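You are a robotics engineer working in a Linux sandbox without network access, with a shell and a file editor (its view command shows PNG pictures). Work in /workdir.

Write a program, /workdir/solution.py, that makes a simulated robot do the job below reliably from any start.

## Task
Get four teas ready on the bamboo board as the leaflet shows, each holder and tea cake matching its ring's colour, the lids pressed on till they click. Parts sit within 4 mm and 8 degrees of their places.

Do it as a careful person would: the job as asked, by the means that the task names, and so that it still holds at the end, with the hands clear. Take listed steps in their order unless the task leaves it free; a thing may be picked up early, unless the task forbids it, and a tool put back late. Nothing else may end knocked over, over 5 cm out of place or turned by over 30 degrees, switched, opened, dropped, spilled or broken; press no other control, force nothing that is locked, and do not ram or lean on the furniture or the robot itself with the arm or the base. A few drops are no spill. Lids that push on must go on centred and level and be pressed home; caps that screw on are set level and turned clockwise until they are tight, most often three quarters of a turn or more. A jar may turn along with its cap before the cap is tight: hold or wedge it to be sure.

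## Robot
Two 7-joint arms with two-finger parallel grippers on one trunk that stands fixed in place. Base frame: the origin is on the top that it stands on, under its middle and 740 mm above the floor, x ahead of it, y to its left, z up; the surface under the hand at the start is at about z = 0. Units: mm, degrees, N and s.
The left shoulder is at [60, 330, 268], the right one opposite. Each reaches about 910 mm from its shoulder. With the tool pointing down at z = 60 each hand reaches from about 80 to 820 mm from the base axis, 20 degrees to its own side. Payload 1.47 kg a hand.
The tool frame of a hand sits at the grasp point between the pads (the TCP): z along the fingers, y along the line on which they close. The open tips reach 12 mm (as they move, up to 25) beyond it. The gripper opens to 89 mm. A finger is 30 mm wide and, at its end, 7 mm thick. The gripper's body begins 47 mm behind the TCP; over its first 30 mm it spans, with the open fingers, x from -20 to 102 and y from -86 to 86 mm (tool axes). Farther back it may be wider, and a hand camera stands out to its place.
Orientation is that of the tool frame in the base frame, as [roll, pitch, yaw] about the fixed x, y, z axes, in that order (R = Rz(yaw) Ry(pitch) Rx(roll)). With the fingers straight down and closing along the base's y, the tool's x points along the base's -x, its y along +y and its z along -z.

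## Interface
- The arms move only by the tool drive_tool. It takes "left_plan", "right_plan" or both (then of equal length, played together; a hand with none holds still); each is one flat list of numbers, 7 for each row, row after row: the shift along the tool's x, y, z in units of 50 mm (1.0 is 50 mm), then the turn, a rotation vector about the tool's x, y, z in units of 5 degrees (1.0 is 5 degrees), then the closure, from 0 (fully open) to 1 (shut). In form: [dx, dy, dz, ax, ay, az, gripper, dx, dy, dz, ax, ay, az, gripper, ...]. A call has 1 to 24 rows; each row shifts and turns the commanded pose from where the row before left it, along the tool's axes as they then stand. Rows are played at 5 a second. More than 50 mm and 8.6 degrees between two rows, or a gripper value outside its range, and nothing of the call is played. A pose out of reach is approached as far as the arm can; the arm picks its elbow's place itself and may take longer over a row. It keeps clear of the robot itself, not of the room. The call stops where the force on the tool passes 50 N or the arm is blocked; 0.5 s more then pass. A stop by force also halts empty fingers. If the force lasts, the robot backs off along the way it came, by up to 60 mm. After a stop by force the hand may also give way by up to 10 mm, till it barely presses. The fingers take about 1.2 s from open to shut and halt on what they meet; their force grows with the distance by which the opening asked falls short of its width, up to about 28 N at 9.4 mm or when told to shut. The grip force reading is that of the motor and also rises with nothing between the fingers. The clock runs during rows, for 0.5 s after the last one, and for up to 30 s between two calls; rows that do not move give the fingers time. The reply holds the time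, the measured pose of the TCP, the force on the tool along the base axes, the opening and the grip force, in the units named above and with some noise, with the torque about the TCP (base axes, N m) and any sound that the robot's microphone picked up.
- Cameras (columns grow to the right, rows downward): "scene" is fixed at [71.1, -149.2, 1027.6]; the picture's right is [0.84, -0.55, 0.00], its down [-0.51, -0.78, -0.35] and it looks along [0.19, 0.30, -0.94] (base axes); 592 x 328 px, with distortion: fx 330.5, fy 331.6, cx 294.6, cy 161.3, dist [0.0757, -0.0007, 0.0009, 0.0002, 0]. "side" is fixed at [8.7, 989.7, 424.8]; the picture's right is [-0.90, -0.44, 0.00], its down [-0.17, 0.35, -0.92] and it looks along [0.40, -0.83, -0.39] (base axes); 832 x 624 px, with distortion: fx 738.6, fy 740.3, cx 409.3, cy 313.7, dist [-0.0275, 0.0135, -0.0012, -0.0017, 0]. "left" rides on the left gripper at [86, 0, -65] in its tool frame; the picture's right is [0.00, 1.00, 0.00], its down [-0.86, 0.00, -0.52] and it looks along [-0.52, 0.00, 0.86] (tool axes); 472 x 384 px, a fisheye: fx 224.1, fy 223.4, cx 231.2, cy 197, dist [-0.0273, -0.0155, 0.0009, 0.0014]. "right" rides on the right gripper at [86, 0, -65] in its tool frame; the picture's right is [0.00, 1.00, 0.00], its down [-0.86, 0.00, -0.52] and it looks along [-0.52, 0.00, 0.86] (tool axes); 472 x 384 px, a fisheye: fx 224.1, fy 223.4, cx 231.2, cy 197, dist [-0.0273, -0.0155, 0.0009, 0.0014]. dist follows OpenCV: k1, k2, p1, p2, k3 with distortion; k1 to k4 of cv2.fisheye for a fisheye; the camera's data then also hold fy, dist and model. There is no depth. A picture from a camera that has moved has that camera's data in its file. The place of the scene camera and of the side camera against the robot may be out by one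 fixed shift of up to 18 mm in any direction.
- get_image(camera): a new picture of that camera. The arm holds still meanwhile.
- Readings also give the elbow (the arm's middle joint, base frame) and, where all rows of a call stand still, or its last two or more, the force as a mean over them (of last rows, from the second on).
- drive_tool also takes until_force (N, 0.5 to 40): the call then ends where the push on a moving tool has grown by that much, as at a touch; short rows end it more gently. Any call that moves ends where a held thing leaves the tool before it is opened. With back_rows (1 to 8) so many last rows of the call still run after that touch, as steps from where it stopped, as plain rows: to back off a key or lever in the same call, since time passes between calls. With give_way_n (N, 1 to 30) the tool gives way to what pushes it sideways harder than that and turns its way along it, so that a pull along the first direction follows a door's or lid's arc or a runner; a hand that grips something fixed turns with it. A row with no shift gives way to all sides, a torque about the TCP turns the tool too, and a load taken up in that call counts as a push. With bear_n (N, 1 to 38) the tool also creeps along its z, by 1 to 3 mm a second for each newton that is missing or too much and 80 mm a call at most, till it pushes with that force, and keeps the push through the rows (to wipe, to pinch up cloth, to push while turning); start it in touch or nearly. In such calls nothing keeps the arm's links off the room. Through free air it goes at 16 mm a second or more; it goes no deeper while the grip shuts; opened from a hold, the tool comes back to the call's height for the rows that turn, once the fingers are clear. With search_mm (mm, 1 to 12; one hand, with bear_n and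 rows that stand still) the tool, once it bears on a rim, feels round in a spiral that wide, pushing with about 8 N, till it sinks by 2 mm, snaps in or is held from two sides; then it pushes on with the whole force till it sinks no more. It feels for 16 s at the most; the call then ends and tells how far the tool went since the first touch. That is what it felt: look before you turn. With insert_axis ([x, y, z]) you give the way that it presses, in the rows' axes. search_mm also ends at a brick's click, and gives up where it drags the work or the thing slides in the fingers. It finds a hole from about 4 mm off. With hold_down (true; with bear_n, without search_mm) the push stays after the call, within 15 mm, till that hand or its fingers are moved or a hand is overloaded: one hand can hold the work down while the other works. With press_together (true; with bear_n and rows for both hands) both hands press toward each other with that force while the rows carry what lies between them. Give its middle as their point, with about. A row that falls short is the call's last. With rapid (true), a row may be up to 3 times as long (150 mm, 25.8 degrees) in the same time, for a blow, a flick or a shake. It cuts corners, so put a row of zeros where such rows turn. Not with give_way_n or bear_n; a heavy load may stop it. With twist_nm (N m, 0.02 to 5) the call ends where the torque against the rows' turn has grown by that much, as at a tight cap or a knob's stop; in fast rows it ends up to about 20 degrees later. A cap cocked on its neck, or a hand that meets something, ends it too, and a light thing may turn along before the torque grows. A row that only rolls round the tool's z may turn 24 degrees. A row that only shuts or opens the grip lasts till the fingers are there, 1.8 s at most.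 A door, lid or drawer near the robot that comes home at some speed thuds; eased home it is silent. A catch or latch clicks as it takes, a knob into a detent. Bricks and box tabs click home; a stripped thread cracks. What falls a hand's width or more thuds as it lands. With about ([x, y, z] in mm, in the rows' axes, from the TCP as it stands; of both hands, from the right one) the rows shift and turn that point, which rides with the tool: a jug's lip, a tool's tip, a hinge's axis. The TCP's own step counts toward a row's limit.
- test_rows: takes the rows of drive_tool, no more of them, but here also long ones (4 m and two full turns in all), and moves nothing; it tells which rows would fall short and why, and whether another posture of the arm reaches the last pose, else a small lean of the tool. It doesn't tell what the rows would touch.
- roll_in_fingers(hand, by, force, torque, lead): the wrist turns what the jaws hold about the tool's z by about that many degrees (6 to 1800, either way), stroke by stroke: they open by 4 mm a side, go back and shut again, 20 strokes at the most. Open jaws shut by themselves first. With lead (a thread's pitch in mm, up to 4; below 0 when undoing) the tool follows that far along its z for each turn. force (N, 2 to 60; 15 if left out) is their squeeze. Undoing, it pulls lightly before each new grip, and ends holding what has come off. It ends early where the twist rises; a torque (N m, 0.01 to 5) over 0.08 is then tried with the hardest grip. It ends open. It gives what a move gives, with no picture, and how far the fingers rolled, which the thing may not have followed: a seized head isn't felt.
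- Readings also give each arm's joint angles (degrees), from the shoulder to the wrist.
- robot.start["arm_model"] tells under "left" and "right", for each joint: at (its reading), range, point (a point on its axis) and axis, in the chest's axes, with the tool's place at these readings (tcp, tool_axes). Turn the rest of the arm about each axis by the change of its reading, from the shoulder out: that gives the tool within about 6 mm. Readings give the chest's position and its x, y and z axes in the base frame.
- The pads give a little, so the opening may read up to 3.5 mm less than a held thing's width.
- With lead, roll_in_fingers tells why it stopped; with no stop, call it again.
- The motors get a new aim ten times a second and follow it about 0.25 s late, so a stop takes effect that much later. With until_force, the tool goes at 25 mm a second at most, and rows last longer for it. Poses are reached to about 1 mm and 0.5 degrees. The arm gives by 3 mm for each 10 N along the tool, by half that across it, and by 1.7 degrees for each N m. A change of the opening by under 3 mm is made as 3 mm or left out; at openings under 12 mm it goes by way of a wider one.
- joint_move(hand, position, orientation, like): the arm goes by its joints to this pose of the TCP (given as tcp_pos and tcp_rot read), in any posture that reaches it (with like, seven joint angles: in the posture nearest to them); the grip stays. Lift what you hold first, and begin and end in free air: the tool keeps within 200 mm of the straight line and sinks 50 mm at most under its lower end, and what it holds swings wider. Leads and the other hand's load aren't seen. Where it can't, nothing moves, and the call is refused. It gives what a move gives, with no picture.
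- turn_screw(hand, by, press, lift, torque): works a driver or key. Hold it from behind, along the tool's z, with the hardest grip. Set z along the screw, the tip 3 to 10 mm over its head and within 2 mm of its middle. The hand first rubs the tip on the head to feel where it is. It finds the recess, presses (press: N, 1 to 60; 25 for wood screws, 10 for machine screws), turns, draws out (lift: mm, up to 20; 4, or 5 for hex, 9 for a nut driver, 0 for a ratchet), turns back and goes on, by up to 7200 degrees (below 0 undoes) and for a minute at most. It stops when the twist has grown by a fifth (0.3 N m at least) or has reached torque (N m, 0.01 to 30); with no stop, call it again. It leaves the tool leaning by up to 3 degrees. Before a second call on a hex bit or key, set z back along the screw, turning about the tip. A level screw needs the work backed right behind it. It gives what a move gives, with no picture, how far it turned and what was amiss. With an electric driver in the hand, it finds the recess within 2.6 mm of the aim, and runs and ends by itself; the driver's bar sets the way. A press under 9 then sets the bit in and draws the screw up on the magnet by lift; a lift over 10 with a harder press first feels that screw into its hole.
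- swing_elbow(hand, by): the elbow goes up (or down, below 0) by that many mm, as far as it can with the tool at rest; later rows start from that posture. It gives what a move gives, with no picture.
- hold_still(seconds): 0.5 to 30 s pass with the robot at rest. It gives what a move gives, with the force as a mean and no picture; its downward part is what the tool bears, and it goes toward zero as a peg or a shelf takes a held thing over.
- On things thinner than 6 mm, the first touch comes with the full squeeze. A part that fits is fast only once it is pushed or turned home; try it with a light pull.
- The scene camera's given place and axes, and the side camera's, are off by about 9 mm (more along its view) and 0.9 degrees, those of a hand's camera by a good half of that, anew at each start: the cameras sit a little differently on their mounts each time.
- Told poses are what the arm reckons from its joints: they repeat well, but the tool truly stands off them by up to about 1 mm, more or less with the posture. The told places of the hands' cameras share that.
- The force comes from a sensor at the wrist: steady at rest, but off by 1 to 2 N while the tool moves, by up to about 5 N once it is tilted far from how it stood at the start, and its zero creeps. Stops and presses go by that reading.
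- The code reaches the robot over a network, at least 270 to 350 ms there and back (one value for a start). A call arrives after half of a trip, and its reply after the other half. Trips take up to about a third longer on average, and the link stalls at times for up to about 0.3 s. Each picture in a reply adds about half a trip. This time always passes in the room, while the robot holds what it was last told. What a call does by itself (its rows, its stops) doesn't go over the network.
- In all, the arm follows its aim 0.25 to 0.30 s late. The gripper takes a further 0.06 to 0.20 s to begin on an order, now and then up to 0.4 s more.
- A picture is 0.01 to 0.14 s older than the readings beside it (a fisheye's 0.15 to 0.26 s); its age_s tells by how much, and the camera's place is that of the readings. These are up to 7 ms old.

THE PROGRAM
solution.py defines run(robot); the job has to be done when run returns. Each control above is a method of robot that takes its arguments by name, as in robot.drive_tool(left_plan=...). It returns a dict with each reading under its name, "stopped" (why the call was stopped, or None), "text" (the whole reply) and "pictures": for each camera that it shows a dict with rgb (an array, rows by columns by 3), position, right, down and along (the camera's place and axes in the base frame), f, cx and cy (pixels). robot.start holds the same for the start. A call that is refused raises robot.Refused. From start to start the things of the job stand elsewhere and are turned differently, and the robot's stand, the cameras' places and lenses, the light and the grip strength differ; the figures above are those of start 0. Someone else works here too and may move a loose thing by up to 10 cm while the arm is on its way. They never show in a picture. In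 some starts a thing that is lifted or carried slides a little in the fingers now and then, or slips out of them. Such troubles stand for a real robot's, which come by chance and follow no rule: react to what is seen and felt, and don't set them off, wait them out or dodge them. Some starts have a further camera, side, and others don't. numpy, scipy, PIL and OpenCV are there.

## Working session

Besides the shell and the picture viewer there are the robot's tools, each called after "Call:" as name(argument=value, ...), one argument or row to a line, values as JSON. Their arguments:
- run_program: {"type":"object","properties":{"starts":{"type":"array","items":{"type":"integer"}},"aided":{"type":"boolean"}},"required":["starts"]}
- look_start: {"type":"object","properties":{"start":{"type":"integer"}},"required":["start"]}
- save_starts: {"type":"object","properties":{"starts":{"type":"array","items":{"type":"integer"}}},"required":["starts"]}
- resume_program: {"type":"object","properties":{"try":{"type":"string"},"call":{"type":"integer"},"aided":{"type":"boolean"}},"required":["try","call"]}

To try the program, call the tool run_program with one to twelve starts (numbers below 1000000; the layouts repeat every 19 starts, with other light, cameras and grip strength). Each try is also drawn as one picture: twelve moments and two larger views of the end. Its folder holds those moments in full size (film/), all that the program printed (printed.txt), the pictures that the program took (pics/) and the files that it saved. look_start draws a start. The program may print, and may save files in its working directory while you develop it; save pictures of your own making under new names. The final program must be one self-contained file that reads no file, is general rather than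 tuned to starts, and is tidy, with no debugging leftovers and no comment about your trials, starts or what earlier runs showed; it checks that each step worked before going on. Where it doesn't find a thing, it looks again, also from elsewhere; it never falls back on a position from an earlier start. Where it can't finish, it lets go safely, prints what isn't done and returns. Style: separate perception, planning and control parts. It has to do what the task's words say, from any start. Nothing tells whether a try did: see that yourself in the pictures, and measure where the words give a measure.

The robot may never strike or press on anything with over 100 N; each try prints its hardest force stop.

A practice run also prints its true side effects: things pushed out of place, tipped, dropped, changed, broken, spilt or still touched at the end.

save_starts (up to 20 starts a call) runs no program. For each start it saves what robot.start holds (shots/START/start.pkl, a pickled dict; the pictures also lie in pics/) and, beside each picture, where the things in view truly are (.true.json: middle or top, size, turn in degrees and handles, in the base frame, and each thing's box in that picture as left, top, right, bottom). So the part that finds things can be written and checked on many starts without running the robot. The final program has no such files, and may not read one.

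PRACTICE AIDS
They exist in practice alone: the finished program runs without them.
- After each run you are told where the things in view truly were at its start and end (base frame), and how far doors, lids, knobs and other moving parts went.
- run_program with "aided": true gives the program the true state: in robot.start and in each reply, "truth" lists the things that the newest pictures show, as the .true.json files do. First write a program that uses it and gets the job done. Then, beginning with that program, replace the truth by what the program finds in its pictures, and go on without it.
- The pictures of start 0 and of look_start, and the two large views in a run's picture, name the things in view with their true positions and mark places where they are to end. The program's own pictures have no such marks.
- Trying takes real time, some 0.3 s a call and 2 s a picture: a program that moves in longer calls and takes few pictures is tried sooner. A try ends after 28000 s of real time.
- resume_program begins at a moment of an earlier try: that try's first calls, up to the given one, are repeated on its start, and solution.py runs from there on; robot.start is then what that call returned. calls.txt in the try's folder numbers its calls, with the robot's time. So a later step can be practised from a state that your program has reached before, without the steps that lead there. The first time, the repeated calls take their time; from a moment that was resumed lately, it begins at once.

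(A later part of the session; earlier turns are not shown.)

```bash
cd /workdir && ls && wc -l src/*.py && cat src/a_head.py && cat dev/build.py
```

```text
dev
pics
runs
shots
solution.py
src
start0
summ.py
summ2.py
  195 src/a_head.py
  517 src/b_perception.py
  175 src/d_planning.py
  121 src/e_control.py
  271 src/f_job.py
 1279 total
"""Gets four teas ready on the bamboo board, in the order of the leaflet.

Holders go into the rings of their colour with the handles to the right, cups into the holders,
tea cakes into the cups, and the lids are pressed on till they click.

The file has five parts: what is known of the things, perception, planning, control, and the job.
Units are mm, degrees and N; positions are in the base frame unless said otherwise.
"""
from dataclasses import dataclass, field, replace

import cv2
import numpy as np
from scipy.ndimage import gaussian_filter1d, map_coordinates, maximum_filter
from scipy.spatial.transform import Rotation

UP = np.array([0.0, 0.0, 1.0])


def wrap(angle, period=360.0):
    return (angle + period / 2) % period - period / 2


def heading(angle):
    """Level unit vector(s) at the given azimuth(s)."""
    a = np.radians(angle)
    return np.stack([np.cos(a), np.sin(a), np.zeros_like(a)], -1)


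def azimuth(v):
    return float(np.degrees(np.arctan2(v[1], v[0])))


def unit(v):
    return v / np.maximum(np.linalg.norm(v, axis=-1, keepdims=True), 1e-9)


def turned(vector):
    """Rotation matrix of a rotation vector in degrees."""
    return Rotation.from_rotvec(vector, degrees=True).as_matrix()


def rotation_vector(matrix):
    return Rotation.from_matrix(matrix).as_rotvec(degrees=True)


def apart(a, b):
    """Level distance between two points."""
    return float(np.hypot(a[0] - b[0], a[1] - b[1]))


def at_height(point, z):
    return np.array([point[0], point[1], z], float)


# =================================================================================================
# The things: parts, board and gripper
# =================================================================================================

STEPS = ('holder', 'cup', 'cake', 'lid')

# Outline of each kind of part as (height, radius), from its underside up.
PROFILE = {
    'holder': np.array([(0, 25.0), (36, 30.3), (41, 31.3), (42, 30.8)]),
    'cup': np.array([(0, 21.9), (71.3, 31.8), (71.7, 33.8), (72.7, 34.3), (73.8, 33.6)]),
    'cake': np.array([(0, 12.2), (9, 13.2), (13, 11.9), (16.2, 9.2), (18.5, 6.0), (19.6, 1.0)]),
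    'lid': np.array([(0, 31.0), (5.6, 31.0), (5.7, 36.0), (6.7, 36.0), (8, 26.3), (18.5, 26.0)]),
}
RIM = {'holder': (41.5, 28.8, 31.2), 'cup': (73.2, 31.6, 34.2)}     # height, inner and outer radius
# Middle line of a holder's handle: out at the top, round a bend and back.
HANDLE = np.array([(34, 0, 38.7), (39, 0, 38.4),
                   *[(43.9 + 7 * np.sin(a), 0, 27.8 + 10.4 * np.cos(a))
                     for a in np.linspace(0, np.pi, 13)], (39, 0, 17.4), (34, 0, 17.4)])
HANDLE_RADIUS = 2.9

TABLE_Z, TRAY_Z, BOARD_Z = 0.0, 4.0, 18.0
BOARD_HALF = np.array([125.0, 105.0])
RING_AT = {'green': (-56, 52), 'yellow': (56, 52), 'red': (-56, -52), 'blue': (56, -52)}
RING_RADII = (31.0, 38.75)
LEAFLET_X, LEAFLET_SLOPE = 505.0, 0.5   # the leaflet stands behind this line and leans back
SEAT_Z = {'holder': 8.0, 'cup': 12.0, 'cake': 18.0, 'lid': 82.0}    # undersides, when in place


@dataclass(eq=False)
class Part:
    kind: str
    colour: str
    base: np.ndarray                                    # middle of its underside
    frame: np.ndarray = field(default_factory=lambda: np.eye(3))    # z: its axis, x: its handle
    match: float = 0.0      # share of its outline that the picture bore out
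    seen_from: float = np.inf       # distance of the camera that took that picture
    handle_seen: bool = False       # whether that picture told the turn of a holder

    @property
    def height(self):
        return PROFILE[self.kind][-1, 0]

    @property
    def radius(self):
        return PROFILE[self.kind][:, 1].max()

    @property
    def tilt(self):
        return float(np.degrees(np.arccos(np.clip(self.frame[2, 2], -1, 1))))

    @property
    def turn(self):
        return azimuth(self.frame[:, 0])

    def __str__(self):
        return f'{self.colour} {self.kind}'

    def on_axis(self, height):
        return self.base + height * self.frame[:, 2]

    def to_world(self, points):
        return self.base + points @ self.frame.T

    def contains(self, points):
        local = (points - self.base) @ self.frame
        heights, radii = PROFILE[self.kind].T
        wall = np.interp(local[..., 2], heights, radii, left=0, right=0)
        return np.hypot(local[..., 0], local[..., 1]) < wall


@dataclass
class Board:
    centre: np.ndarray      # on its top
    turn: float             # azimuth of its long side, from the green ring to the yellow one

    def ring(self, colour):
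        x, y = RING_AT[colour]
        return self.centre + x * heading(self.turn) + y * heading(self.turn + 90)

    def covers(self, points, margin=0.0):
        sides = heading(np.array([self.turn, self.turn + 90]))
        return (np.abs((points - self.centre) @ sides.T) < BOARD_HALF + margin).all(-1)


UPRIGHT = np.diag([1.0, -1.0, -1.0])    # fingers down, the camera toward +x


@dataclass
class Pose:
    """Of a tool frame. Its turn is the azimuth of the camera's side, its lean a level rotation."""
    position: np.ndarray
    axes: np.ndarray

    @classmethod
    def of(cls, position, turn, lean=(0, 0, 0)):
        return cls(np.array(position, float), turned(turn * UP) @ turned(lean) @ UPRIGHT)

    @property
    def turn(self):
        *_, z, w = Rotation.from_matrix(self.axes @ UPRIGHT).as_quat()
        return wrap(2 * np.degrees(np.arctan2(z, w)))

    @property
    def lean(self):
        return rotation_vector(turned(-self.turn * UP) @ self.axes @ UPRIGHT)

    def shifted(self, shift):
        return Pose(self.position + shift, self.axes)

    def at_height(self, z):
        return Pose(at_height(self.position, z), self.axes)

    def hold_of(self, part):
        """The part as it lies in the tool frame."""
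        return replace(part, base=(part.base - self.position) @ self.axes,
                       frame=self.axes.T @ part.frame)

    def carrying(self, hold):
        """Where a part is that lies so in the tool frame."""
        return replace(hold, base=self.position + self.axes @ hold.base,
                       frame=self.axes @ hold.frame)


def tip_reach(gap):
    """How far the finger tips stand beyond the TCP: they swing on links as they close."""
    return np.sqrt(55.0 ** 2 - (gap / 2 - 9.0) ** 2) - 30.0


def gripper_boxes(gap):
    """Fingers, links and body as (low corner, high corner) in the tool frame."""
    tip, y = tip_reach(gap), gap / 2
    side = [((-15.5, y, tip - 45), (15.5, y + 7.5, tip)),
            ((-9, y, tip - 45), (9, y + 13, tip - 12)),
            ((-18, y, tip - 58), (18, y + 19, tip - 37)),
            ((-18, y, -80), (18, y + 42, tip - 50))]
    mirrored = [((a[0], -b[1], a[2]), (b[0], -a[1], b[2])) for a, b in side]
    return np.array(side + mirrored + [((-24, -56, -120), (24, 56, -44))], float)


CAMERA_AT = np.array([86.5, 0.0, -64.5])
CAMERA_AND_WRIST = np.array([((20, -20, -100), (108, 20, -50)), ((-45, -45, -260), (45, 45, -120))])
import sys,glob
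s=''.join(open(f).read() for f in sorted(glob.glob('/workdir/src/*.py')))
open('/workdir/dev/core.py','w').write(s)
for extra in sys.argv[1:]: s+='\n\n'+open(f'/workdir/dev/{extra}.py').read()
open('/workdir/solution.py','w').write(s)
```

```bash
cd /workdir && cat src/b_perception.py
```

```text
# =================================================================================================
# Perception
# =================================================================================================

# Each colour stands out in one weighted sum of red, green and blue.
COLOUR_WEIGHTS = {'red': (0.9, -1.6, 0.7), 'green': (-1.0, 1.6, -0.6), 'blue': (-0.3, -0.7, 1.0),
                  'yellow': (-0.7, 1.8, -1.1)}
# Hue (direction of log(R/G), log(G/B)) with its spread, and the least saturation.
COLOUR_HUE = {'red': (0, 28, 0.35), 'green': (145, 30, 0.3), 'blue': (232, 30, 0.35),
              'yellow': (84, 13, 0.55)}
WHITE_SATURATION = 0.27
DAYLIGHT_CAST = np.array([-0.05, -0.07])
LEAST_EDGE = 0.035      # least change of a feature per pixel that counts as an edge
GOOD_MATCH = 0.55       # share of its outline that the picture has to bear out for a part to count
# Circles by which a part that stands on a tray is told, as (height, radius, weight).
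TELLING_CIRCLES = {'cup': [(77, 34.5, 0.6), (77, 30.5, -0.4), (4, 22, 0.8)],
                   'holder': [(45.5, 31.2, 1)], 'lid': [(10, 36, 1)], 'cake': [(13, 13.2, 1)]}
SEARCH_RANGE = 300.0    # round the point under the camera
FIELD_OF_VIEW = 60.0    # from the optical axis


class View:
    """A hand camera's picture, with the pose of the camera and of the gripper that carries it."""

    def __init__(self, picture, tool, gap, correction):
        self.focal = np.array([picture['f'], picture['fy']])
        self.middle = np.array([picture['cx'], picture['cy']])
        self.distortion = np.array(picture['dist'])
        self.told_eye = tool.position + tool.axes @ CAMERA_AT
        self.told_axes = Rotation.from_matrix(
            np.array([picture['right'], picture['down'], picture['along']]).T).as_matrix()
        self.tool, self.boxes = tool, gripper_boxes(gap)
        self.correct(correction)

        rgb = cv2.GaussianBlur(picture['rgb'].astype(np.float32), (0, 0), 0.6)
        logs = np.log(cv2.GaussianBlur(rgb, (0, 0), 0.5) + 6)
        rgb /= cv2.GaussianBlur(rgb.mean(2), (0, 0), 10)[..., None] + 10
        self.chroma = -np.diff(logs) - np.float32(DAYLIGHT_CAST)
        self.features = {'white': rgb.min(2), 'bright': rgb.max(2)}
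        for colour, weights in COLOUR_WEIGHTS.items():
            self.features[colour] = rgb @ np.float32(weights)
            self.features[f'matt {colour}'] = logs @ np.float32(weights)

    def correct(self, correction):
        """Applies the camera's error of mounting: a shift and a turn in its own axes."""
        self.eye = self.told_eye + self.told_axes @ correction[:3]
        self.axes = self.told_axes @ turned(correction[3:])

    def project(self, points):
        """Pixels of points, and whether the picture holds them."""
        local = (points - self.eye) @ self.axes
        off_axis = np.maximum(np.hypot(local[..., 0], local[..., 1]), 1e-9)
        angle = np.arctan2(off_axis, local[..., 2])
        bent = angle * np.polyval([*self.distortion[::-1], 1], angle ** 2)
        pixels = local[..., :2] * (bent / off_axis)[..., None] * self.focal + self.middle
        size = np.array(self.chroma.shape[1::-1])
        inside = ((pixels > 3) & (pixels < size - 4)).all(-1) & (np.degrees(angle) < FIELD_OF_VIEW)
        return pixels, inside

    def sample(self, image, points):
        pixels = np.moveaxis(self.project(points)[0], -1, 0)[::-1]
        return map_coordinates(image, pixels, order=1, mode='nearest')

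    def pixel_size(self, points):
        return np.linalg.norm(points - self.eye, axis=-1) / self.focal[0]

    def shows(self, points, others=()):
        """Which points are in the picture and hidden neither by the gripper nor by other parts."""
        shown = self.project(points)[1]
        start = (self.eye - self.tool.position) @ self.tool.axes
        rays = (points - self.eye) @ self.tool.axes + 1e-9
        for low, high in self.boxes:
            a, b = (low - start) / rays, (high - start) / rays
            enter, leave = np.minimum(a, b).max(-1), np.maximum(a, b).min(-1)
            shown &= ~((enter < leave) & (enter < 1) & (leave > 0))
        for part in others:
            sight, length = unit(points - self.eye), np.linalg.norm(points - self.eye, axis=-1)
            nearest = sight @ (part.on_axis(part.height / 2) - self.eye)
            along = np.minimum(nearest[..., None] + np.arange(-50, 51, 2), length[..., None] - 2)
            shown &= ~part.contains(self.eye + along[..., None] * sight[..., None, :]).any(-1)
        return shown

    def share_of(self, colour, points):
        """Share of the points that show the colour."""
        x, y = (self.sample(self.chroma[..., i], points) for i in range(2))
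        if colour == 'white':
            return float(np.mean(np.hypot(x, y) < WHITE_SATURATION))
        hue, spread, least = COLOUR_HUE[colour]
        off_hue = wrap(np.degrees(np.arctan2(y, x)) - hue)
        return float(np.mean((np.hypot(x, y) > least) & (np.abs(off_hue) < spread)))

    def edge_offsets(self, feature, points, normals, reach):
        """Where, within reach along each normal, the feature falls most steeply; nan if nowhere."""
        pixel = self.pixel_size(points)
        half = int(np.ceil(max(reach / np.median(pixel), 2.0) / 0.5)) + 3
        steps = 0.5 * np.arange(-half, half + 1) * pixel[:, None]
        across = points[:, None] + steps[..., None] * normals[:, None]
        profile = self.sample(self.features[feature], across)
        fall = -gaussian_filter1d(profile, 1.2, axis=1, order=1, mode='nearest') / 0.5
        before, here, after = fall[:, 2:-4], fall[:, 3:-3], fall[:, 4:-2]
        nearness = 1 - 0.5 * np.linspace(-1, 1, here.shape[1]) ** 2
        peaks = np.where((here >= before) & (here > after), here, 0)
        rows, best = np.arange(len(points)), (peaks * nearness).argmax(1)
        before, here, after = before[rows, best], here[rows, best], after[rows, best]
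        fraction = 0.5 * (before - after) / np.minimum(before - 2 * here + after, -1e-9)
        offsets = steps[rows, best + 3] + fraction * 0.5 * pixel
        return np.where(peaks[rows, best] > LEAST_EDGE, offsets, np.nan)


def robust_step(jacobian, offsets, scale, spread, drift):
    """Change of the unknowns that best explains the offsets, heeding few of those that misfit.

    Each unknown is drawn back to its first value, from which it has drifted, as its spread tells.
    """
    found = np.isfinite(offsets)
    jacobian, offsets = jacobian[found], offsets[found]
    stiffness = 1 / np.square(spread)
    step, weights = np.zeros(len(spread)), np.ones(len(offsets))
    for width in (4, 2, 1, 1, 1):
        weighted = jacobian.T * weights / scale ** 2
        step = np.linalg.solve(weighted @ jacobian + np.diag(stiffness),
                               weighted @ offsets - stiffness * drift)
        weights = 1 / (1 + ((offsets - jacobian @ step) / (width * scale)) ** 2) ** 2
    return step


def close_share(view, points, offsets):
    """Share of the points that have an edge right at them."""
    return float(np.mean(np.abs(offsets) < 0.5 + 0.7 * view.pixel_size(points)))


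def in_work_area(points):
    x, y = points[..., 0], points[..., 1]
    return (x > -20) & (x < LEAFLET_X) & (np.abs(y) < 680) & (np.hypot(x, y) > 70)


def circle_seeds(view, colours, circles, count, matt=False):
    """For each colour, the likeliest places of a thing that shows these level circles.

    A circle is (height, radius, weight); the colour falls outward across it if its weight is over 0.
    """
    cell, span = 2.0, min(1.4 * view.eye[2], SEARCH_RANGE) + 40
    ticks = np.arange(-span, span, cell)
    grid = at_height(view.eye, 0) + np.stack(np.meshgrid(ticks, ticks, 0, indexing='ij'), -1)[:, :, 0]
    ticks = cell * np.arange(-22, 23)
    spokes = np.stack(np.meshgrid(ticks, ticks, indexing='ij'), -1)
    scores = dict.fromkeys(colours, 0.0)
    for z, radius, weight in circles:
        shown = cv2.resize(np.uint8(view.shows(grid[::3, ::3] + z * UP)), grid.shape[:2])
        pixels = np.float32(view.project(grid + z * UP)[0])
        band = np.exp(-0.5 * ((np.linalg.norm(spokes, axis=-1) - radius) / 1.5) ** 2)
        kernel = -weight * unit(spokes) * (band / band.sum())[..., None]
        for colour in colours:
            flat = cv2.remap(view.features['matt ' * matt + colour], pixels, None, cv2.INTER_LINEAR)
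            slope = np.stack(np.gradient(cv2.GaussianBlur(flat, (0, 0), 0.8)), -1)
            slope *= (shown / np.sqrt((slope ** 2).sum(-1) + 0.04 ** 2))[..., None]
            for i in range(2):
                scores[colour] += cv2.filter2D(slope[..., i], -1, kernel[..., i],
                                               borderType=cv2.BORDER_CONSTANT)
    seeds = []
    for colour, score in scores.items():
        peaks = (score == maximum_filter(score, 7)) & (score > 0.2) & in_work_area(grid)
        seeds += [(colour, seed) for seed in grid[peaks][np.argsort(-score[peaks])[:count]]]
    return seeds


# ---- the board, and the hand cameras' mounting --------------------------------------------------

def ring_edges(view, board, reach, others=()):
    """Points on the rings' edges, their normals across the line of sight, and the offsets seen."""
    spokes = heading(np.arange(0, 360, 6.0))
    found = [(np.zeros((0, 3)), np.zeros((0, 3)), np.zeros(0))]
    for colour in RING_AT:
        for radius, outward in zip(RING_RADII, (-1, 1)):
            points = board.ring(colour) + radius * spokes
            normals = unit(np.cross(points - view.eye, np.cross(spokes, UP))) * outward
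            normals *= np.sign((normals * spokes).sum(1) * outward)[:, None]
            shown = view.shows(points, others) & view.shows(points + 2 * normals, others)
            if shown.any():
                points, normals = points[shown], normals[shown]
                found.append((points, normals, view.edge_offsets(colour, points, normals, reach)))
    return [np.concatenate(column) for column in zip(*found)]


def board_jacobian(board, points, normals):
    swing = np.radians(np.cross(UP, points - board.centre))
    return np.column_stack([normals[:, :2], (normals * swing).sum(1)])


def fit_board(view, board, others=(), reaches=(4, 2, 1.2), least=0.5):
    """The board's pose near a guess, or None if the picture does not bear it out."""
    for reach in reaches:
        points, normals, offsets = ring_edges(view, board, reach, others)
        if len(points) < 50:
            return None
        step = robust_step(board_jacobian(board, points, normals), offsets, reach / 4,
                           (10, 10, 5), 0)
        board = Board(board.centre + [step[0], step[1], 0], board.turn + step[2])
    points, _, offsets = ring_edges(view, board, 1.2, others)
    return board if close_share(view, points, offsets) >= least else None


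def find_board(view, others=(), least=0.5):
    """Searches the whole picture for rings that lie as those of the board do."""
    seeds = circle_seeds(view, RING_AT, [(BOARD_Z, RING_RADII[1], 1)], 3)
    guesses = []
    for first, a in seeds:
        for second, b in seeds:
            link = np.subtract(RING_AT[second], RING_AT[first])
            if first < second and abs(apart(a, b) - np.linalg.norm(link)) < 9:
                board = Board(np.zeros(3), wrap(azimuth(b - a) - azimuth(link)))
                board.centre = at_height((a + b - board.ring(first) - board.ring(second)) / 2, BOARD_Z)
                rings = {colour for colour, seed in seeds if apart(seed, board.ring(colour)) < 12}
                guesses.append((len(rings), board))
    for _, guess in sorted(guesses, key=lambda entry: -entry[0])[:5]:
        board = fit_board(view, guess, others, (6, 4, 2, 1.2), least)
        if board:
            return board
    return None


def calibrate(views, board):
    """The hand camera's error of mounting and the board's pose, from views of the empty board.

    Gives None for both if the views do not agree.
    """
    correction = np.zeros(6)
    boards = [fit_board(view, board, reaches=(14, 10, 6, 4, 3), least=0) for view in views]
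    if None in boards:
        return None, None
    for reach in (4, 3, 2, 1.5, 1.2, 1.2):
        rows, misfits = [], []
        for view, own in zip(views, boards):
            points, normals, offsets = ring_edges(view, own, reach)
            on_board = board.centre + (points - own.centre) @ turned((board.turn - own.turn) * UP).T
            swing = np.radians(np.cross(points - view.eye, normals))
            rows.append(np.hstack([-normals @ view.told_axes, -swing @ view.told_axes,
                                   board_jacobian(board, on_board, normals)]))
            misfits.append(offsets - (normals * (on_board - points)).sum(1))
        step = robust_step(np.vstack(rows), np.concatenate(misfits), reach / 3,
                           (3, 3, 6, 0.2, 0.2, 0.2, 50, 50, 50), np.r_[correction, 0, 0, 0])
        correction = correction + step[:6]
        board = Board(board.centre + [step[6], step[7], 0], board.turn + step[8])
        boards = [board] * len(views)
        for view in views:
            view.correct(correction)
    for view in views:
        points, _, offsets = ring_edges(view, board, 1.2)
        if close_share(view, points, offsets) < 0.6:
            return None, None
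    return correction, board


# ---- the parts ----------------------------------------------------------------------------------

def outline(part, eye):
    """Points of a part's outline as seen from the eye, with outward normals across the sight."""
    local_eye = (eye - part.base) @ part.frame
    distance, facing = max(np.hypot(*local_eye[:2]), 1e-6), azimuth(local_eye)
    profile = PROFILE[part.kind]
    points, tangents = [], []
    spokes = heading(np.arange(0, 360, 5.0))
    for z, radius in profile:
        points.append(radius * spokes + z * UP)
        tangents.append(np.cross(UP, spokes))
    for (z0, r0), (z1, r1) in zip(profile, profile[1:]):
        grazing = (r0 + (r1 - r0) / (z1 - z0) * (local_eye[2] - z0)) / distance
        if abs(grazing) < 1 and z1 - z0 > 3:
            for spoke in heading(facing + np.degrees(np.arccos(grazing)) * np.array([-1, 1])):
                low, high = r0 * spoke + z0 * UP, r1 * spoke + z1 * UP
                points.append(np.linspace(low, high, int((z1 - z0) / 2.5) + 2)[1:-1])
                tangents.append(np.tile(high - low, (len(points[-1]), 1)))
    points = part.to_world(np.vstack(points))
    normals = unit(np.cross(points - eye, np.vstack(tangents) @ part.frame.T))
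    normals *= np.sign((normals * (points - part.on_axis(part.height / 2))).sum(1))[:, None]
    free = beside_body(part, eye, points + 0.25 * normals)
    return points[free], normals[free]


def beside_body(part, eye, points):
    """Which points are seen neither in front of the part's body nor behind it."""
    along_sight = np.arange(-90, 90, 1.0)[:, None] * unit(points - eye)[:, None]
    return ~part.contains(points[:, None] + along_sight).any(1)


def handle_outline(part, eye):
    line = part.to_world(HANDLE)
    across = unit(np.cross(line - eye, np.gradient(line, axis=0)))
    normals = np.vstack([across, -across])
    points = np.vstack([line, line]) + HANDLE_RADIUS * normals
    passing = np.cross(line - eye, unit(points + 0.7 * normals - eye)[:, None])
    free = np.linalg.norm(passing, axis=-1).min(1) > HANDLE_RADIUS
    free &= beside_body(part, eye, points + normals)
    return points[free], normals[free]


def contours(part, eye):
    """Lines across which a feature falls, as (feature, points, normals).

    Of a holder that is not close by only the rim counts: its glossy wall mirrors the table.
    """
    def rim(radius, outward):
        spokes = heading(np.arange(0, 360, 5.0))
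        points = part.to_world(radius * spokes + RIM[part.kind][0] * UP)
        normals = unit(np.cross(points - eye, np.cross(UP, spokes) @ part.frame.T))
        return points, normals * outward * np.sign((normals @ part.frame * spokes).sum(1))[:, None]

    if part.kind == 'holder' and np.linalg.norm(part.base - eye) > 165:
        lines = [(part.colour, *rim(RIM['holder'][2], 1))]
    else:
        lines = [('matt ' * (part.kind == 'cake') + part.colour, *outline(part, eye))]
    if part.kind in RIM:
        lines.append(('bright', *rim(RIM[part.kind][1], -1)))
    return lines


def part_edges(view, part, reach, others):
    """The part's edges in view, as ring_edges gives them, and the share of them that is in view."""
    lines = contours(part, view.eye)
    found = [(np.zeros((0, 3)), np.zeros((0, 3)), np.zeros(0))]
    for feature, points, normals in lines:
        shown = view.shows(points + normals, others) & view.shows(points - normals, others)
        if shown.any():
            points, normals = points[shown], normals[shown]
            found.append((points, normals, view.edge_offsets(feature, points, normals, reach)))
    points, normals, offsets = [np.concatenate(column) for column in zip(*found)]
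    return points, normals, offsets, len(points) / sum(len(line[1]) for line in lines)


def fit_part(view, guess, others=(), reaches=(5, 3, 1.5), shifts=None, turns=(), least_shown=0.3):
    """Moves a guess onto the edges in the picture; its match tells how well they bear it out.

    shifts and turns list the ways in which it may move, each a vector as long as is likely.
    """
    shifts = np.array([(10, 0, 0), (0, 10, 0)] if shifts is None else shifts, float)
    turns = np.array(turns, float).reshape(-1, 3)
    part, drift = replace(guess, match=0.0), np.zeros(len(shifts) + len(turns))
    for reach in reaches:
        points, normals, offsets, shown = part_edges(view, part, reach, others)
        if shown < least_shown:
            return part
        pivot = part.on_axis(0.8 * part.height)
        swing = np.radians(np.cross(points - pivot, normals))
        step = robust_step(np.hstack([normals @ shifts.T, swing @ turns.T]), offsets,
                           max(reach / 4, 0.4), np.ones(len(drift)), drift)
        drift += step
        rotation = turned(step[len(shifts):] @ turns)
        part.base = pivot + rotation @ (part.base - pivot) + step[:len(shifts)] @ shifts
        part.frame = rotation @ part.frame
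    points, _, offsets, shown = part_edges(view, part, 1.5, others)
    inside = points + 5 * unit(part.on_axis(0.6 * part.height) - points)
    if shown >= least_shown and view.share_of(part.colour, inside) > 0.25:
        part.match = close_share(view, points, offsets)
        part.seen_from = float(np.linalg.norm(part.base - view.eye))
    return part


def with_turn(view, part, others=(), within=180):
    """The part, turned about its axis so that a holder's handle lies as in the picture."""
    if part.kind != 'holder':
        return part
    angles = np.arange(-within, within, 2.0)
    spin = Rotation.from_rotvec(angles[:, None] * UP, degrees=True).as_matrix()
    points = part.to_world(np.einsum('aij,pj->api', spin, HANDLE[::2]))
    sideways = (heading(angles + 90) @ part.frame.T)[:, None]

    def colour(offset):
        return view.sample(view.features[part.colour], points + offset * sideways)

    contrast = np.minimum(colour(-1) - colour(-7), colour(1) - colour(7))
    score = (np.clip(contrast, -0.2, 1.0) * view.shows(points, [part, *others])).sum(1)
    seen = replace(part, frame=part.frame @ spin[gaussian_filter1d(score, 1, mode='wrap').argmax()])
    for reach in (4, 2.5, 1.5):
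        points, normals = handle_outline(seen, view.eye)
        shown = view.shows(points, others)
        if shown.sum() < 6:
            return replace(part, handle_seen=False)
        points, normals = points[shown], normals[shown]
        offsets = view.edge_offsets(part.colour, points, normals, reach)
        swing = np.radians(np.cross(points - seen.base, normals)) @ seen.frame[:, 2:]
        seen.frame = seen.frame @ turned(robust_step(swing, offsets, reach / 4, [5], 0) * UP)
    seen.handle_seen = close_share(view, points, offsets) >= 0.5
    return seen if seen.handle_seen else replace(part, handle_seen=False)


def level_under(view, part, board):
    """Height of what a part stands on: a pocket, the board, a grey tray or the wooden table."""
    if board.covers(part.base):
        sunk = min(apart(part.base, board.ring(colour)) for colour in RING_AT) < 9
        return SEAT_Z['holder'] if sunk else BOARD_Z
    around = at_height(part.base, TRAY_Z) + (part.radius + 5) * heading(np.arange(0, 360, 10.0))
    around = around[view.shows(around, [part])]
    warmth = view.sample(view.chroma.sum(2), around)
    return TABLE_Z if np.sum(warmth > 0.35) > 0.7 * len(around) else TRAY_Z


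def fit_standing(view, guess, board, others, reaches=(5, 3, 1.5)):
    """An upright part near the guess, at the level of what it stands on."""
    part = fit_part(view, guess, others, reaches)
    if part.match > 0.3:
        rise = level_under(view, part, board) - part.base[2]
        sight = part.on_axis(0.8 * part.height) - view.eye
        if rise:
            part = fit_part(view, replace(part, base=part.base + rise * sight / sight[2]), others)
    return part


def overlap(a, b):
    return apart(a.base, b.base) < a.radius + b.radius - 10


def find_parts(view, board, known):
    """The upright parts in the picture, other than those that are known already."""
    found = []
    for kind, circles in TELLING_CIRCLES.items():
        colours, count = (RING_AT, 3) if kind in ('holder', 'cake') else (['white'], 8)
        z, radius, _ = circles[0]
        for colour, seed in circle_seeds(view, colours, circles, count, matt=kind == 'cake'):
            part, others = Part(kind, colour, at_height(seed, TRAY_Z)), known + found
            inside = at_height(seed, z) + (radius - 5) * heading(np.arange(0, 360, 15.0))
            if view.share_of(colour, inside) < 0.2 or any(overlap(part, p) for p in others):
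                continue
            part = fit_standing(view, part, board, others)
            if part.match > (0.8 if kind == 'lid' else GOOD_MATCH):
                found.append(with_turn(view, part, others))
    return found


def fit_held(view, hold):
    """How a part lies in the fingers now, given how it lay; None if it is not seen there."""
    x, y, z = view.tool.axes.T
    if hold.kind == 'cake':
        ways = dict(shifts=(3 * x, y, z))
    else:
        ways = dict(shifts=(0.5 * x, 0.5 * y, 2 * z), turns=(0.3 * x, 2 * y))
    before, best = view.tool.carrying(hold), None
    for slide in (0, 5, 10, 15):
        guess = replace(before, base=before.base + slide * z)
        part = fit_part(view, guess, least_shown=0.2, **ways)
        if best is None or part.match > best.match + 0.05:
            best = part
        if best.match > 0.7:
            break
    if best.match < 0.5:
        return None
    ends = [np.array([part.base, part.on_axis(part.height)]) - view.eye for part in (before, best)]
    if np.linalg.norm(np.cross(unit(ends[0]), ends[1]), axis=1).max() < 1.3:
        best = replace(before, match=best.match)    # no slide shows across the line of sight
    return view.tool.hold_of(with_turn(view, best, within=20))


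class Scene:
    """What is known to stand where."""

    def __init__(self):
        self.board = None
        self.loose = []
        self.placed = {}    # by kind and ring

    def parts(self, *but):
        return [part for part in self.loose + list(self.placed.values()) if part not in but]

    def stack(self, ring):
        return [self.placed[kind, ring] for kind in STEPS if (kind, ring) in self.placed]

    def update(self, view):
        """Finds the loose parts in a picture and forgets those that are plainly gone."""
        for part in list(self.loose):
            others = self.parts(part)
            if apart(part.base, view.eye) > 260 or part_edges(view, part, 1.5, others)[3] < 0.7:
                continue
            seen = fit_standing(view, part, self.board, others)
            if seen.match < 0.35:
                self.loose.remove(part)
            elif seen.match > GOOD_MATCH and (seen.seen_from < 1.1 * part.seen_from
                                              or apart(seen.base, part.base) > 3):
                self.loose[self.loose.index(part)] = with_turn(view, seen, others)
        self.loose += find_parts(view, self.board, self.parts())

    def supply(self, kind, ring):
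        """The loose parts that would do for a ring; of a coloured kind, only the surest one."""
        parts = [p for p in self.loose if p.kind == kind and p.colour in (ring, 'white')]
        parts.sort(key=lambda part: part.seen_from / 1000 - part.match)
        lacking = 4 - sum(key[0] == kind for key in self.placed)
        return parts[:1 if kind in ('holder', 'cake') else lacking]

    def seat(self, part, ring, turn):
        """The part as it is to stand at the ring, on what is there already."""
        below = {'cup': 'holder', 'cake': 'cup', 'lid': 'cup'}.get(part.kind)
        middle = self.placed[below, ring].base if below else self.board.ring(ring)
        return replace(part, base=at_height(middle, SEAT_Z[part.kind]), frame=turned(turn * UP))

    def refit_board(self, view, hiding=()):
        board = fit_board(view, self.board, self.parts() + list(hiding), least=0.4)
        if board:
            self.move_board(board)
        return board is not None

    def move_board(self, board):
        spin = turned((board.turn - self.board.turn) * UP)
        for part in self.placed.values():
            part.base = board.centre + spin @ (part.base - self.board.centre)
            part.frame = spin @ part.frame
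        self.board = board

    def refit_placed(self, view, kind, ring, hiding=()):
        """Measures a placed part anew; tells whether it was found in its place."""
        part = self.placed[kind, ring]
        others = self.parts(*self.stack(ring)) + list(hiding)
        if kind == 'cup':
            others.append(self.placed['holder', ring])
        seen = fit_part(view, part, others, reaches=(8, 5, 3, 1.5))
        if seen.match > 0.5:
            self.placed[kind, ring] = with_turn(view, seen, others)
        return seen.match > 0.5
```

```bash
cd /workdir && cat src/d_planning.py src/e_control.py
```

```text
# =================================================================================================
# Planning
# =================================================================================================

WRIST_LIMIT = 158.0     # how far the camera's side may turn from pointing away from the shoulder
ELBOW_ROOM = 195.0      # nearer to its shoulder than this, a hand only moves straight in and out
TRAVEL_Z = 150.0        # an empty hand at this height clears everything that stands on the table


def wrist_angle(shoulder, pose):
    return wrap(pose.turn - azimuth(pose.position - shoulder))


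def route(shoulder, start, goal, height, wrist=None):
    """Way points up to the height, round the shoulder and down, never winding up the wrist."""
    def kept_off(point):
        radius = apart(point, shoulder)
        return point + max(ELBOW_ROOM - radius, 0) * heading(azimuth(point - shoulder))

    leave, arrive = (pose.at_height(max(height, pose.position[2])) for pose in (start, goal))
    a, b = kept_off(leave.position), kept_off(arrive.position)
    first, last = wrist_angle(shoulder, start), wrist_angle(shoulder, goal)
    if wrist is not None:
        first = wrist + wrap(first - wrist)
    count = int(max(np.linalg.norm(b - a) / 130, abs(last - first) / 60)) + 1
    across = []
    for t in np.linspace(0, 1, count + 1):
        position = kept_off(a + t * (b - a))
        turn = azimuth(position - shoulder) + first + t * (last - first)
        across.append(Pose.of(position, turn, start.lean + t * (goal.lean - start.lean)))
    return [leave, *across, arrive, goal]


@dataclass
class Grip:
    """How a kind of part is taken."""
    wide: float         # opening on the way down
    shut: float         # opening that is asked for, to hold it
    width: float        # opening when it is held
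    contact: float      # height on the part at which the pads bear
    overlap: float      # how far the tips reach below that
    most_lean: int
    aside: float        # how far the hand keeps back from the seat while the camera measures it


GRIP = {'holder': Grip(78, 54, 60, 40, 17, 30, 0), 'cup': Grip(84, 61, 62, 72, 21, 20, 40),
        'cake': Grip(44, 22, 26.5, 8, 5, 10, 75), 'lid': Grip(62, 46, 52.4, 14, 6, 10, 75)}
CAKE_DROP = 35.0    # the fingers fit into a cup till the cake is so far above its bottom


@dataclass
class Transfer:
    part: Part
    ring: str
    grasp: Pose
    turn: float     # of the part when it is in place

    def resembles(self, other):
        return (abs(self.grasp.lean[1] - other.grasp.lean[1]) < 5
                and abs(wrap(self.grasp.turn - other.grasp.turn)) < 25)


def grasp_pose(part, turn, lean=0.0):
    grip = GRIP[part.kind]
    pose = Pose.of(part.on_axis(grip.contact), turn, (0, lean, 0))
    overlap = grip.overlap - 15 * np.tan(np.radians(abs(lean)))
    return pose.shifted((overlap - tip_reach(grip.width)) * pose.axes[:, 2])


def release_pose(hold, seat):
    """The tool's pose that brings a held part to its seat."""
    axes = seat.frame @ hold.frame.T
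    if hold.kind == 'cake':
        axes = Pose.of(seat.base, Pose(seat.base, axes).turn).axes
    return Pose(seat.base - axes @ hold.base + (hold.kind == 'cake') * CAKE_DROP * UP, axes)


def carry_height(hold):
    """Height of the tool at which a held part passes over the cups."""
    return max(TRAVEL_Z, 100 + hold.base[2])


def beside(pose, kind, z):
    """The pose at height z from which the camera looks down on the place under the given one."""
    return pose.at_height(z).shifted(-GRIP[kind].aside * heading(pose.turn))


def column(middle, radius, top):
    """Points on the wall and the top of an upright cylinder."""
    spokes = heading(np.linspace(0, 360, int(radius) + 6, endpoint=False))
    rings = [(radius, z) for z in np.arange(top, 0, -8.0)] + [(radius / 2, top)]
    return np.vstack([at_height(middle, z) + r * spokes for r, z in rings])


def handle_points(part):
    return part.to_world(np.vstack([HANDLE + (dx, dy, 2) for dx in (-3, 3) for dy in (-4, 4)]))


def obstacle_points(parts, board, shoulders):
    """Points on all that a hand must keep clear of: parts, board, leaflet, mast and pedestals."""
    points = [column(part.base, part.radius, part.base[2] + part.height) for part in parts]
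    points += [handle_points(part) for part in parts if part.kind == 'holder']
    points += [column(shoulder, 50, 270) for shoulder in shoulders]
    points += [column((0, 0), 35, 330), column((0, 0), 58, 110), column((55, 0), 32, 110)]
    y, z = np.meshgrid(board.centre[1] + np.arange(-260, 261, 12.0), np.arange(0, 280, 12.0))
    points.append(np.stack([LEAFLET_X + LEAFLET_SLOPE * z, y, z], -1).reshape(-1, 3))
    corners = BOARD_HALF * [(1, 1), (1, -1), (-1, -1), (-1, 1), (1, 1)]
    corners = board.centre + corners @ heading(np.array([board.turn, board.turn + 90]))
    points += [np.linspace(a, b, 32) for a, b in zip(corners, corners[1:])]
    return np.vstack(points)


def clearance(pose, gap, obstacles):
    boxes = np.concatenate([gripper_boxes(gap), CAMERA_AND_WRIST])[:, :, None]
    local = (obstacles - pose.position) @ pose.axes
    local = local[(np.abs(local - (30, 0, -110)) < (100, 110, 170)).all(1)]
    outside = np.maximum(boxes[:, 0] - local, local - boxes[:, 1]).clip(0)
    return np.sqrt((outside ** 2).sum(-1).min(initial=400))


def awkwardness(shoulder, pose, gaps, obstacles):
    """What speaks against a pose: a wound wrist, little room, a folded arm; inf if it won't do."""
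    wrist = abs(wrist_angle(shoulder, pose))
    if wrist > WRIST_LIMIT:
        return np.inf
    room = min(clearance(pose, gap, obstacles) for gap in gaps)
    folded = max(182 - apart(pose.position - 150 * pose.axes[:, 2], shoulder), 0)
    return (wrist / 150) ** 4 + 6 / min(room, 15) + folded / 8 if room > 2.5 else np.inf


def transfers(scene, part, ring, shoulder, shoulders):
    """Ways for one arm to take a part and set it in its place, the best first."""
    grip, options = GRIP[part.kind], []
    at_source = obstacle_points(scene.parts(part), scene.board, shoulders)
    if part.kind == 'holder':
        at_source = np.vstack([at_source, handle_points(part)])
    at_seat = obstacle_points(scene.parts(part, *scene.stack(ring)), scene.board, shoulders)
    inward = azimuth(scene.board.centre - scene.board.ring(ring))

    def trouble_at_seat(grasp, turn):
        hold = grasp.hold_of(part)
        release = release_pose(hold, scene.seat(part, ring, turn))
        look = beside(release, part.kind, carry_height(hold))
        return (awkwardness(shoulder, release, [grip.wide], at_seat)
                + awkwardness(shoulder, look, [grip.width], at_seat)
                + (part.kind == 'lid') * abs(wrap(release.turn - inward)) / 60)

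    turns = np.arange(0, 360, 10.0)
    for lean in range(-grip.most_lean, grip.most_lean + 1, 10):
        grasps = [grasp_pose(part, turn, lean) for turn in turns]
        if part.kind != 'holder':
            troubles = [trouble_at_seat(grasps[0], part.turn + spin) for spin in turns]
        for grasp in grasps:
            cost = abs(lean) / 7 + awkwardness(shoulder, grasp, (grip.wide, grip.width), at_source)
            if np.isinf(cost):
                continue
            if part.kind == 'holder':
                turn = scene.board.turn
                cost += trouble_at_seat(grasp, turn)
            else:
                turn = part.turn + turns[np.argmin(troubles)] - grasp.turn
                cost += min(troubles)
            options.append((cost, Transfer(part, ring, grasp, turn)))
    return [option for cost, option in sorted(options, key=lambda o: o[0]) if np.isfinite(cost)]


def way_on(shoulder, scene, transfer):
    """Way points from the grasp to the place."""
    hold = transfer.grasp.hold_of(transfer.part)
    release = release_pose(hold, scene.seat(transfer.part, transfer.ring, transfer.turn))
    height = carry_height(hold)
    look = beside(release, hold.kind, height)
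    return route(shoulder, transfer.grasp, look, height) + [release.at_height(height), release]


# =================================================================================================
# Control
# =================================================================================================

OPEN = 89.0
ROW_SHIFT, ROW_TURN = 50.0, 5.0     # units of a row
MOST_ROWS = 24


class Setback(Exception):
    """A step did not work out; the job looks round and tries again."""


class Arm:
    """One arm with its gripper and camera."""

    def __init__(self, robot, name):
        self.robot, self.name = robot, name
        self.reply = robot.start
        self.shoulder = at_height(robot.start['arm_model'][name]['point'][0], 0)
        self.side = 1 if name == 'left' else -1
        self.aim, self.gap_asked = self.pose, OPEN
        self.correction = np.zeros(6)
        self.heard = ''

    def reading(self, name):
        return np.array(self.reply[f'{self.name}_{name}'], float)

    @property
    def pose(self):
        axes = Rotation.from_euler('xyz', self.reading('tcp_rot'), degrees=True).as_matrix()
        return Pose(self.reading('tcp_pos'), axes)

    @property
    def gap(self):
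        return float(self.reading('finger_gap'))

    @property
    def force(self):
        return self.reading('contact_force')

    def look(self):
        picture = self.robot.get_image(camera=self.name)['pictures'][self.name]
        return View(picture, self.pose, self.gap, self.correction)

    def route_to(self, goal, height=TRAVEL_Z):
        wrist = self.side * self.reading('joint angles')[6]
        return route(self.shoulder, self.aim, goal, height, wrist)

    def rows(self, way, gap, shift=45.0, turn=8.0):
        """Rows that lead from the present aim through the way points."""
        rows, here = [], self.aim
        for pose in way:
            move, spin = pose.position - here.position, rotation_vector(here.axes.T @ pose.axes)
            size = max(np.linalg.norm(move) / shift, np.linalg.norm(spin) / turn)
            count = int(np.ceil(size - 1e-6))
            for i in range(count):
                axes = here.axes @ turned(spin * i / count)
                rows.append([*(move @ axes / count / ROW_SHIFT), *(spin / count / ROW_TURN),
                             1 - gap / OPEN])
            here = pose
        return rows

    def rest(self, count=3):
        return [[0.0] * 6 + [1 - self.gap_asked / OPEN]] * count

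    def plan_of(self, rows):
        return {f'{self.name}_plan': [float(number) for row in rows for number in row]}

    def reaches(self, way, gap=OPEN):
        rows = self.rows(way, gap, shift=400, turn=120) or self.rest()
        return 'every row is in reach' in self.robot.test_rows(**self.plan_of(rows))['text']

    def play(self, rows, **options):
        """Plays the rows; gives the reason if they were stopped."""
        for first in range(0, len(rows), MOST_ROWS):
            self.reply = self.robot.drive_tool(**self.plan_of(rows[first:first + MOST_ROWS]),
                                               **options)
            self.heard += str(self.reply.get('heard') or '')
            if self.reply['stopped']:
                self.aim = self.pose
                return self.reply['stopped']
        return None

    def follow(self, way, pace=45.0, within=3.0):
        """Goes through the way points and works off the error that is left at the last."""
        stopped = self.play(self.rows(way, self.gap_asked, pace) + self.rest())
        if stopped:
            raise Setback(f'the {self.name} arm stopped: {stopped}')
        self.aim = goal = way[-1]
        for _ in range(3):
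            error = goal.position - self.pose.position
            skew = rotation_vector(self.pose.axes.T @ goal.axes)
            if np.linalg.norm(error) > 15 or np.linalg.norm(skew) > 5:
                self.aim = self.pose
                raise Setback(f'the {self.name} arm fell short')
            if np.linalg.norm(error * (1, 1, 0.5)) < within and np.abs(skew).max() < within / 2:
                break
            shift, spin = 0.7 * error @ goal.axes / ROW_SHIFT, 0.7 * skew / ROW_TURN
            self.play([[*shift, *spin, 1 - self.gap_asked / OPEN]] + self.rest())

    def go(self, goal, height=TRAVEL_Z, within=3.0):
        self.follow(self.route_to(goal, height), within=within)

    def feel_to(self, goal, force, pace=5.0):
        """Moves toward the goal till the push grows by the force; tells whether it did."""
        touched = self.play(self.rows([goal], self.gap_asked, pace), until_force=force)
        if not touched:
            self.aim = goal
        return bool(touched)

    def grip(self, gap):
        self.gap_asked = gap
        self.play(self.rest())

    def nudge(self, shift):
        goal = self.aim.shifted(shift)
        if not self.play(self.rows([goal], self.gap_asked) + self.rest()):
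            self.aim = goal
```

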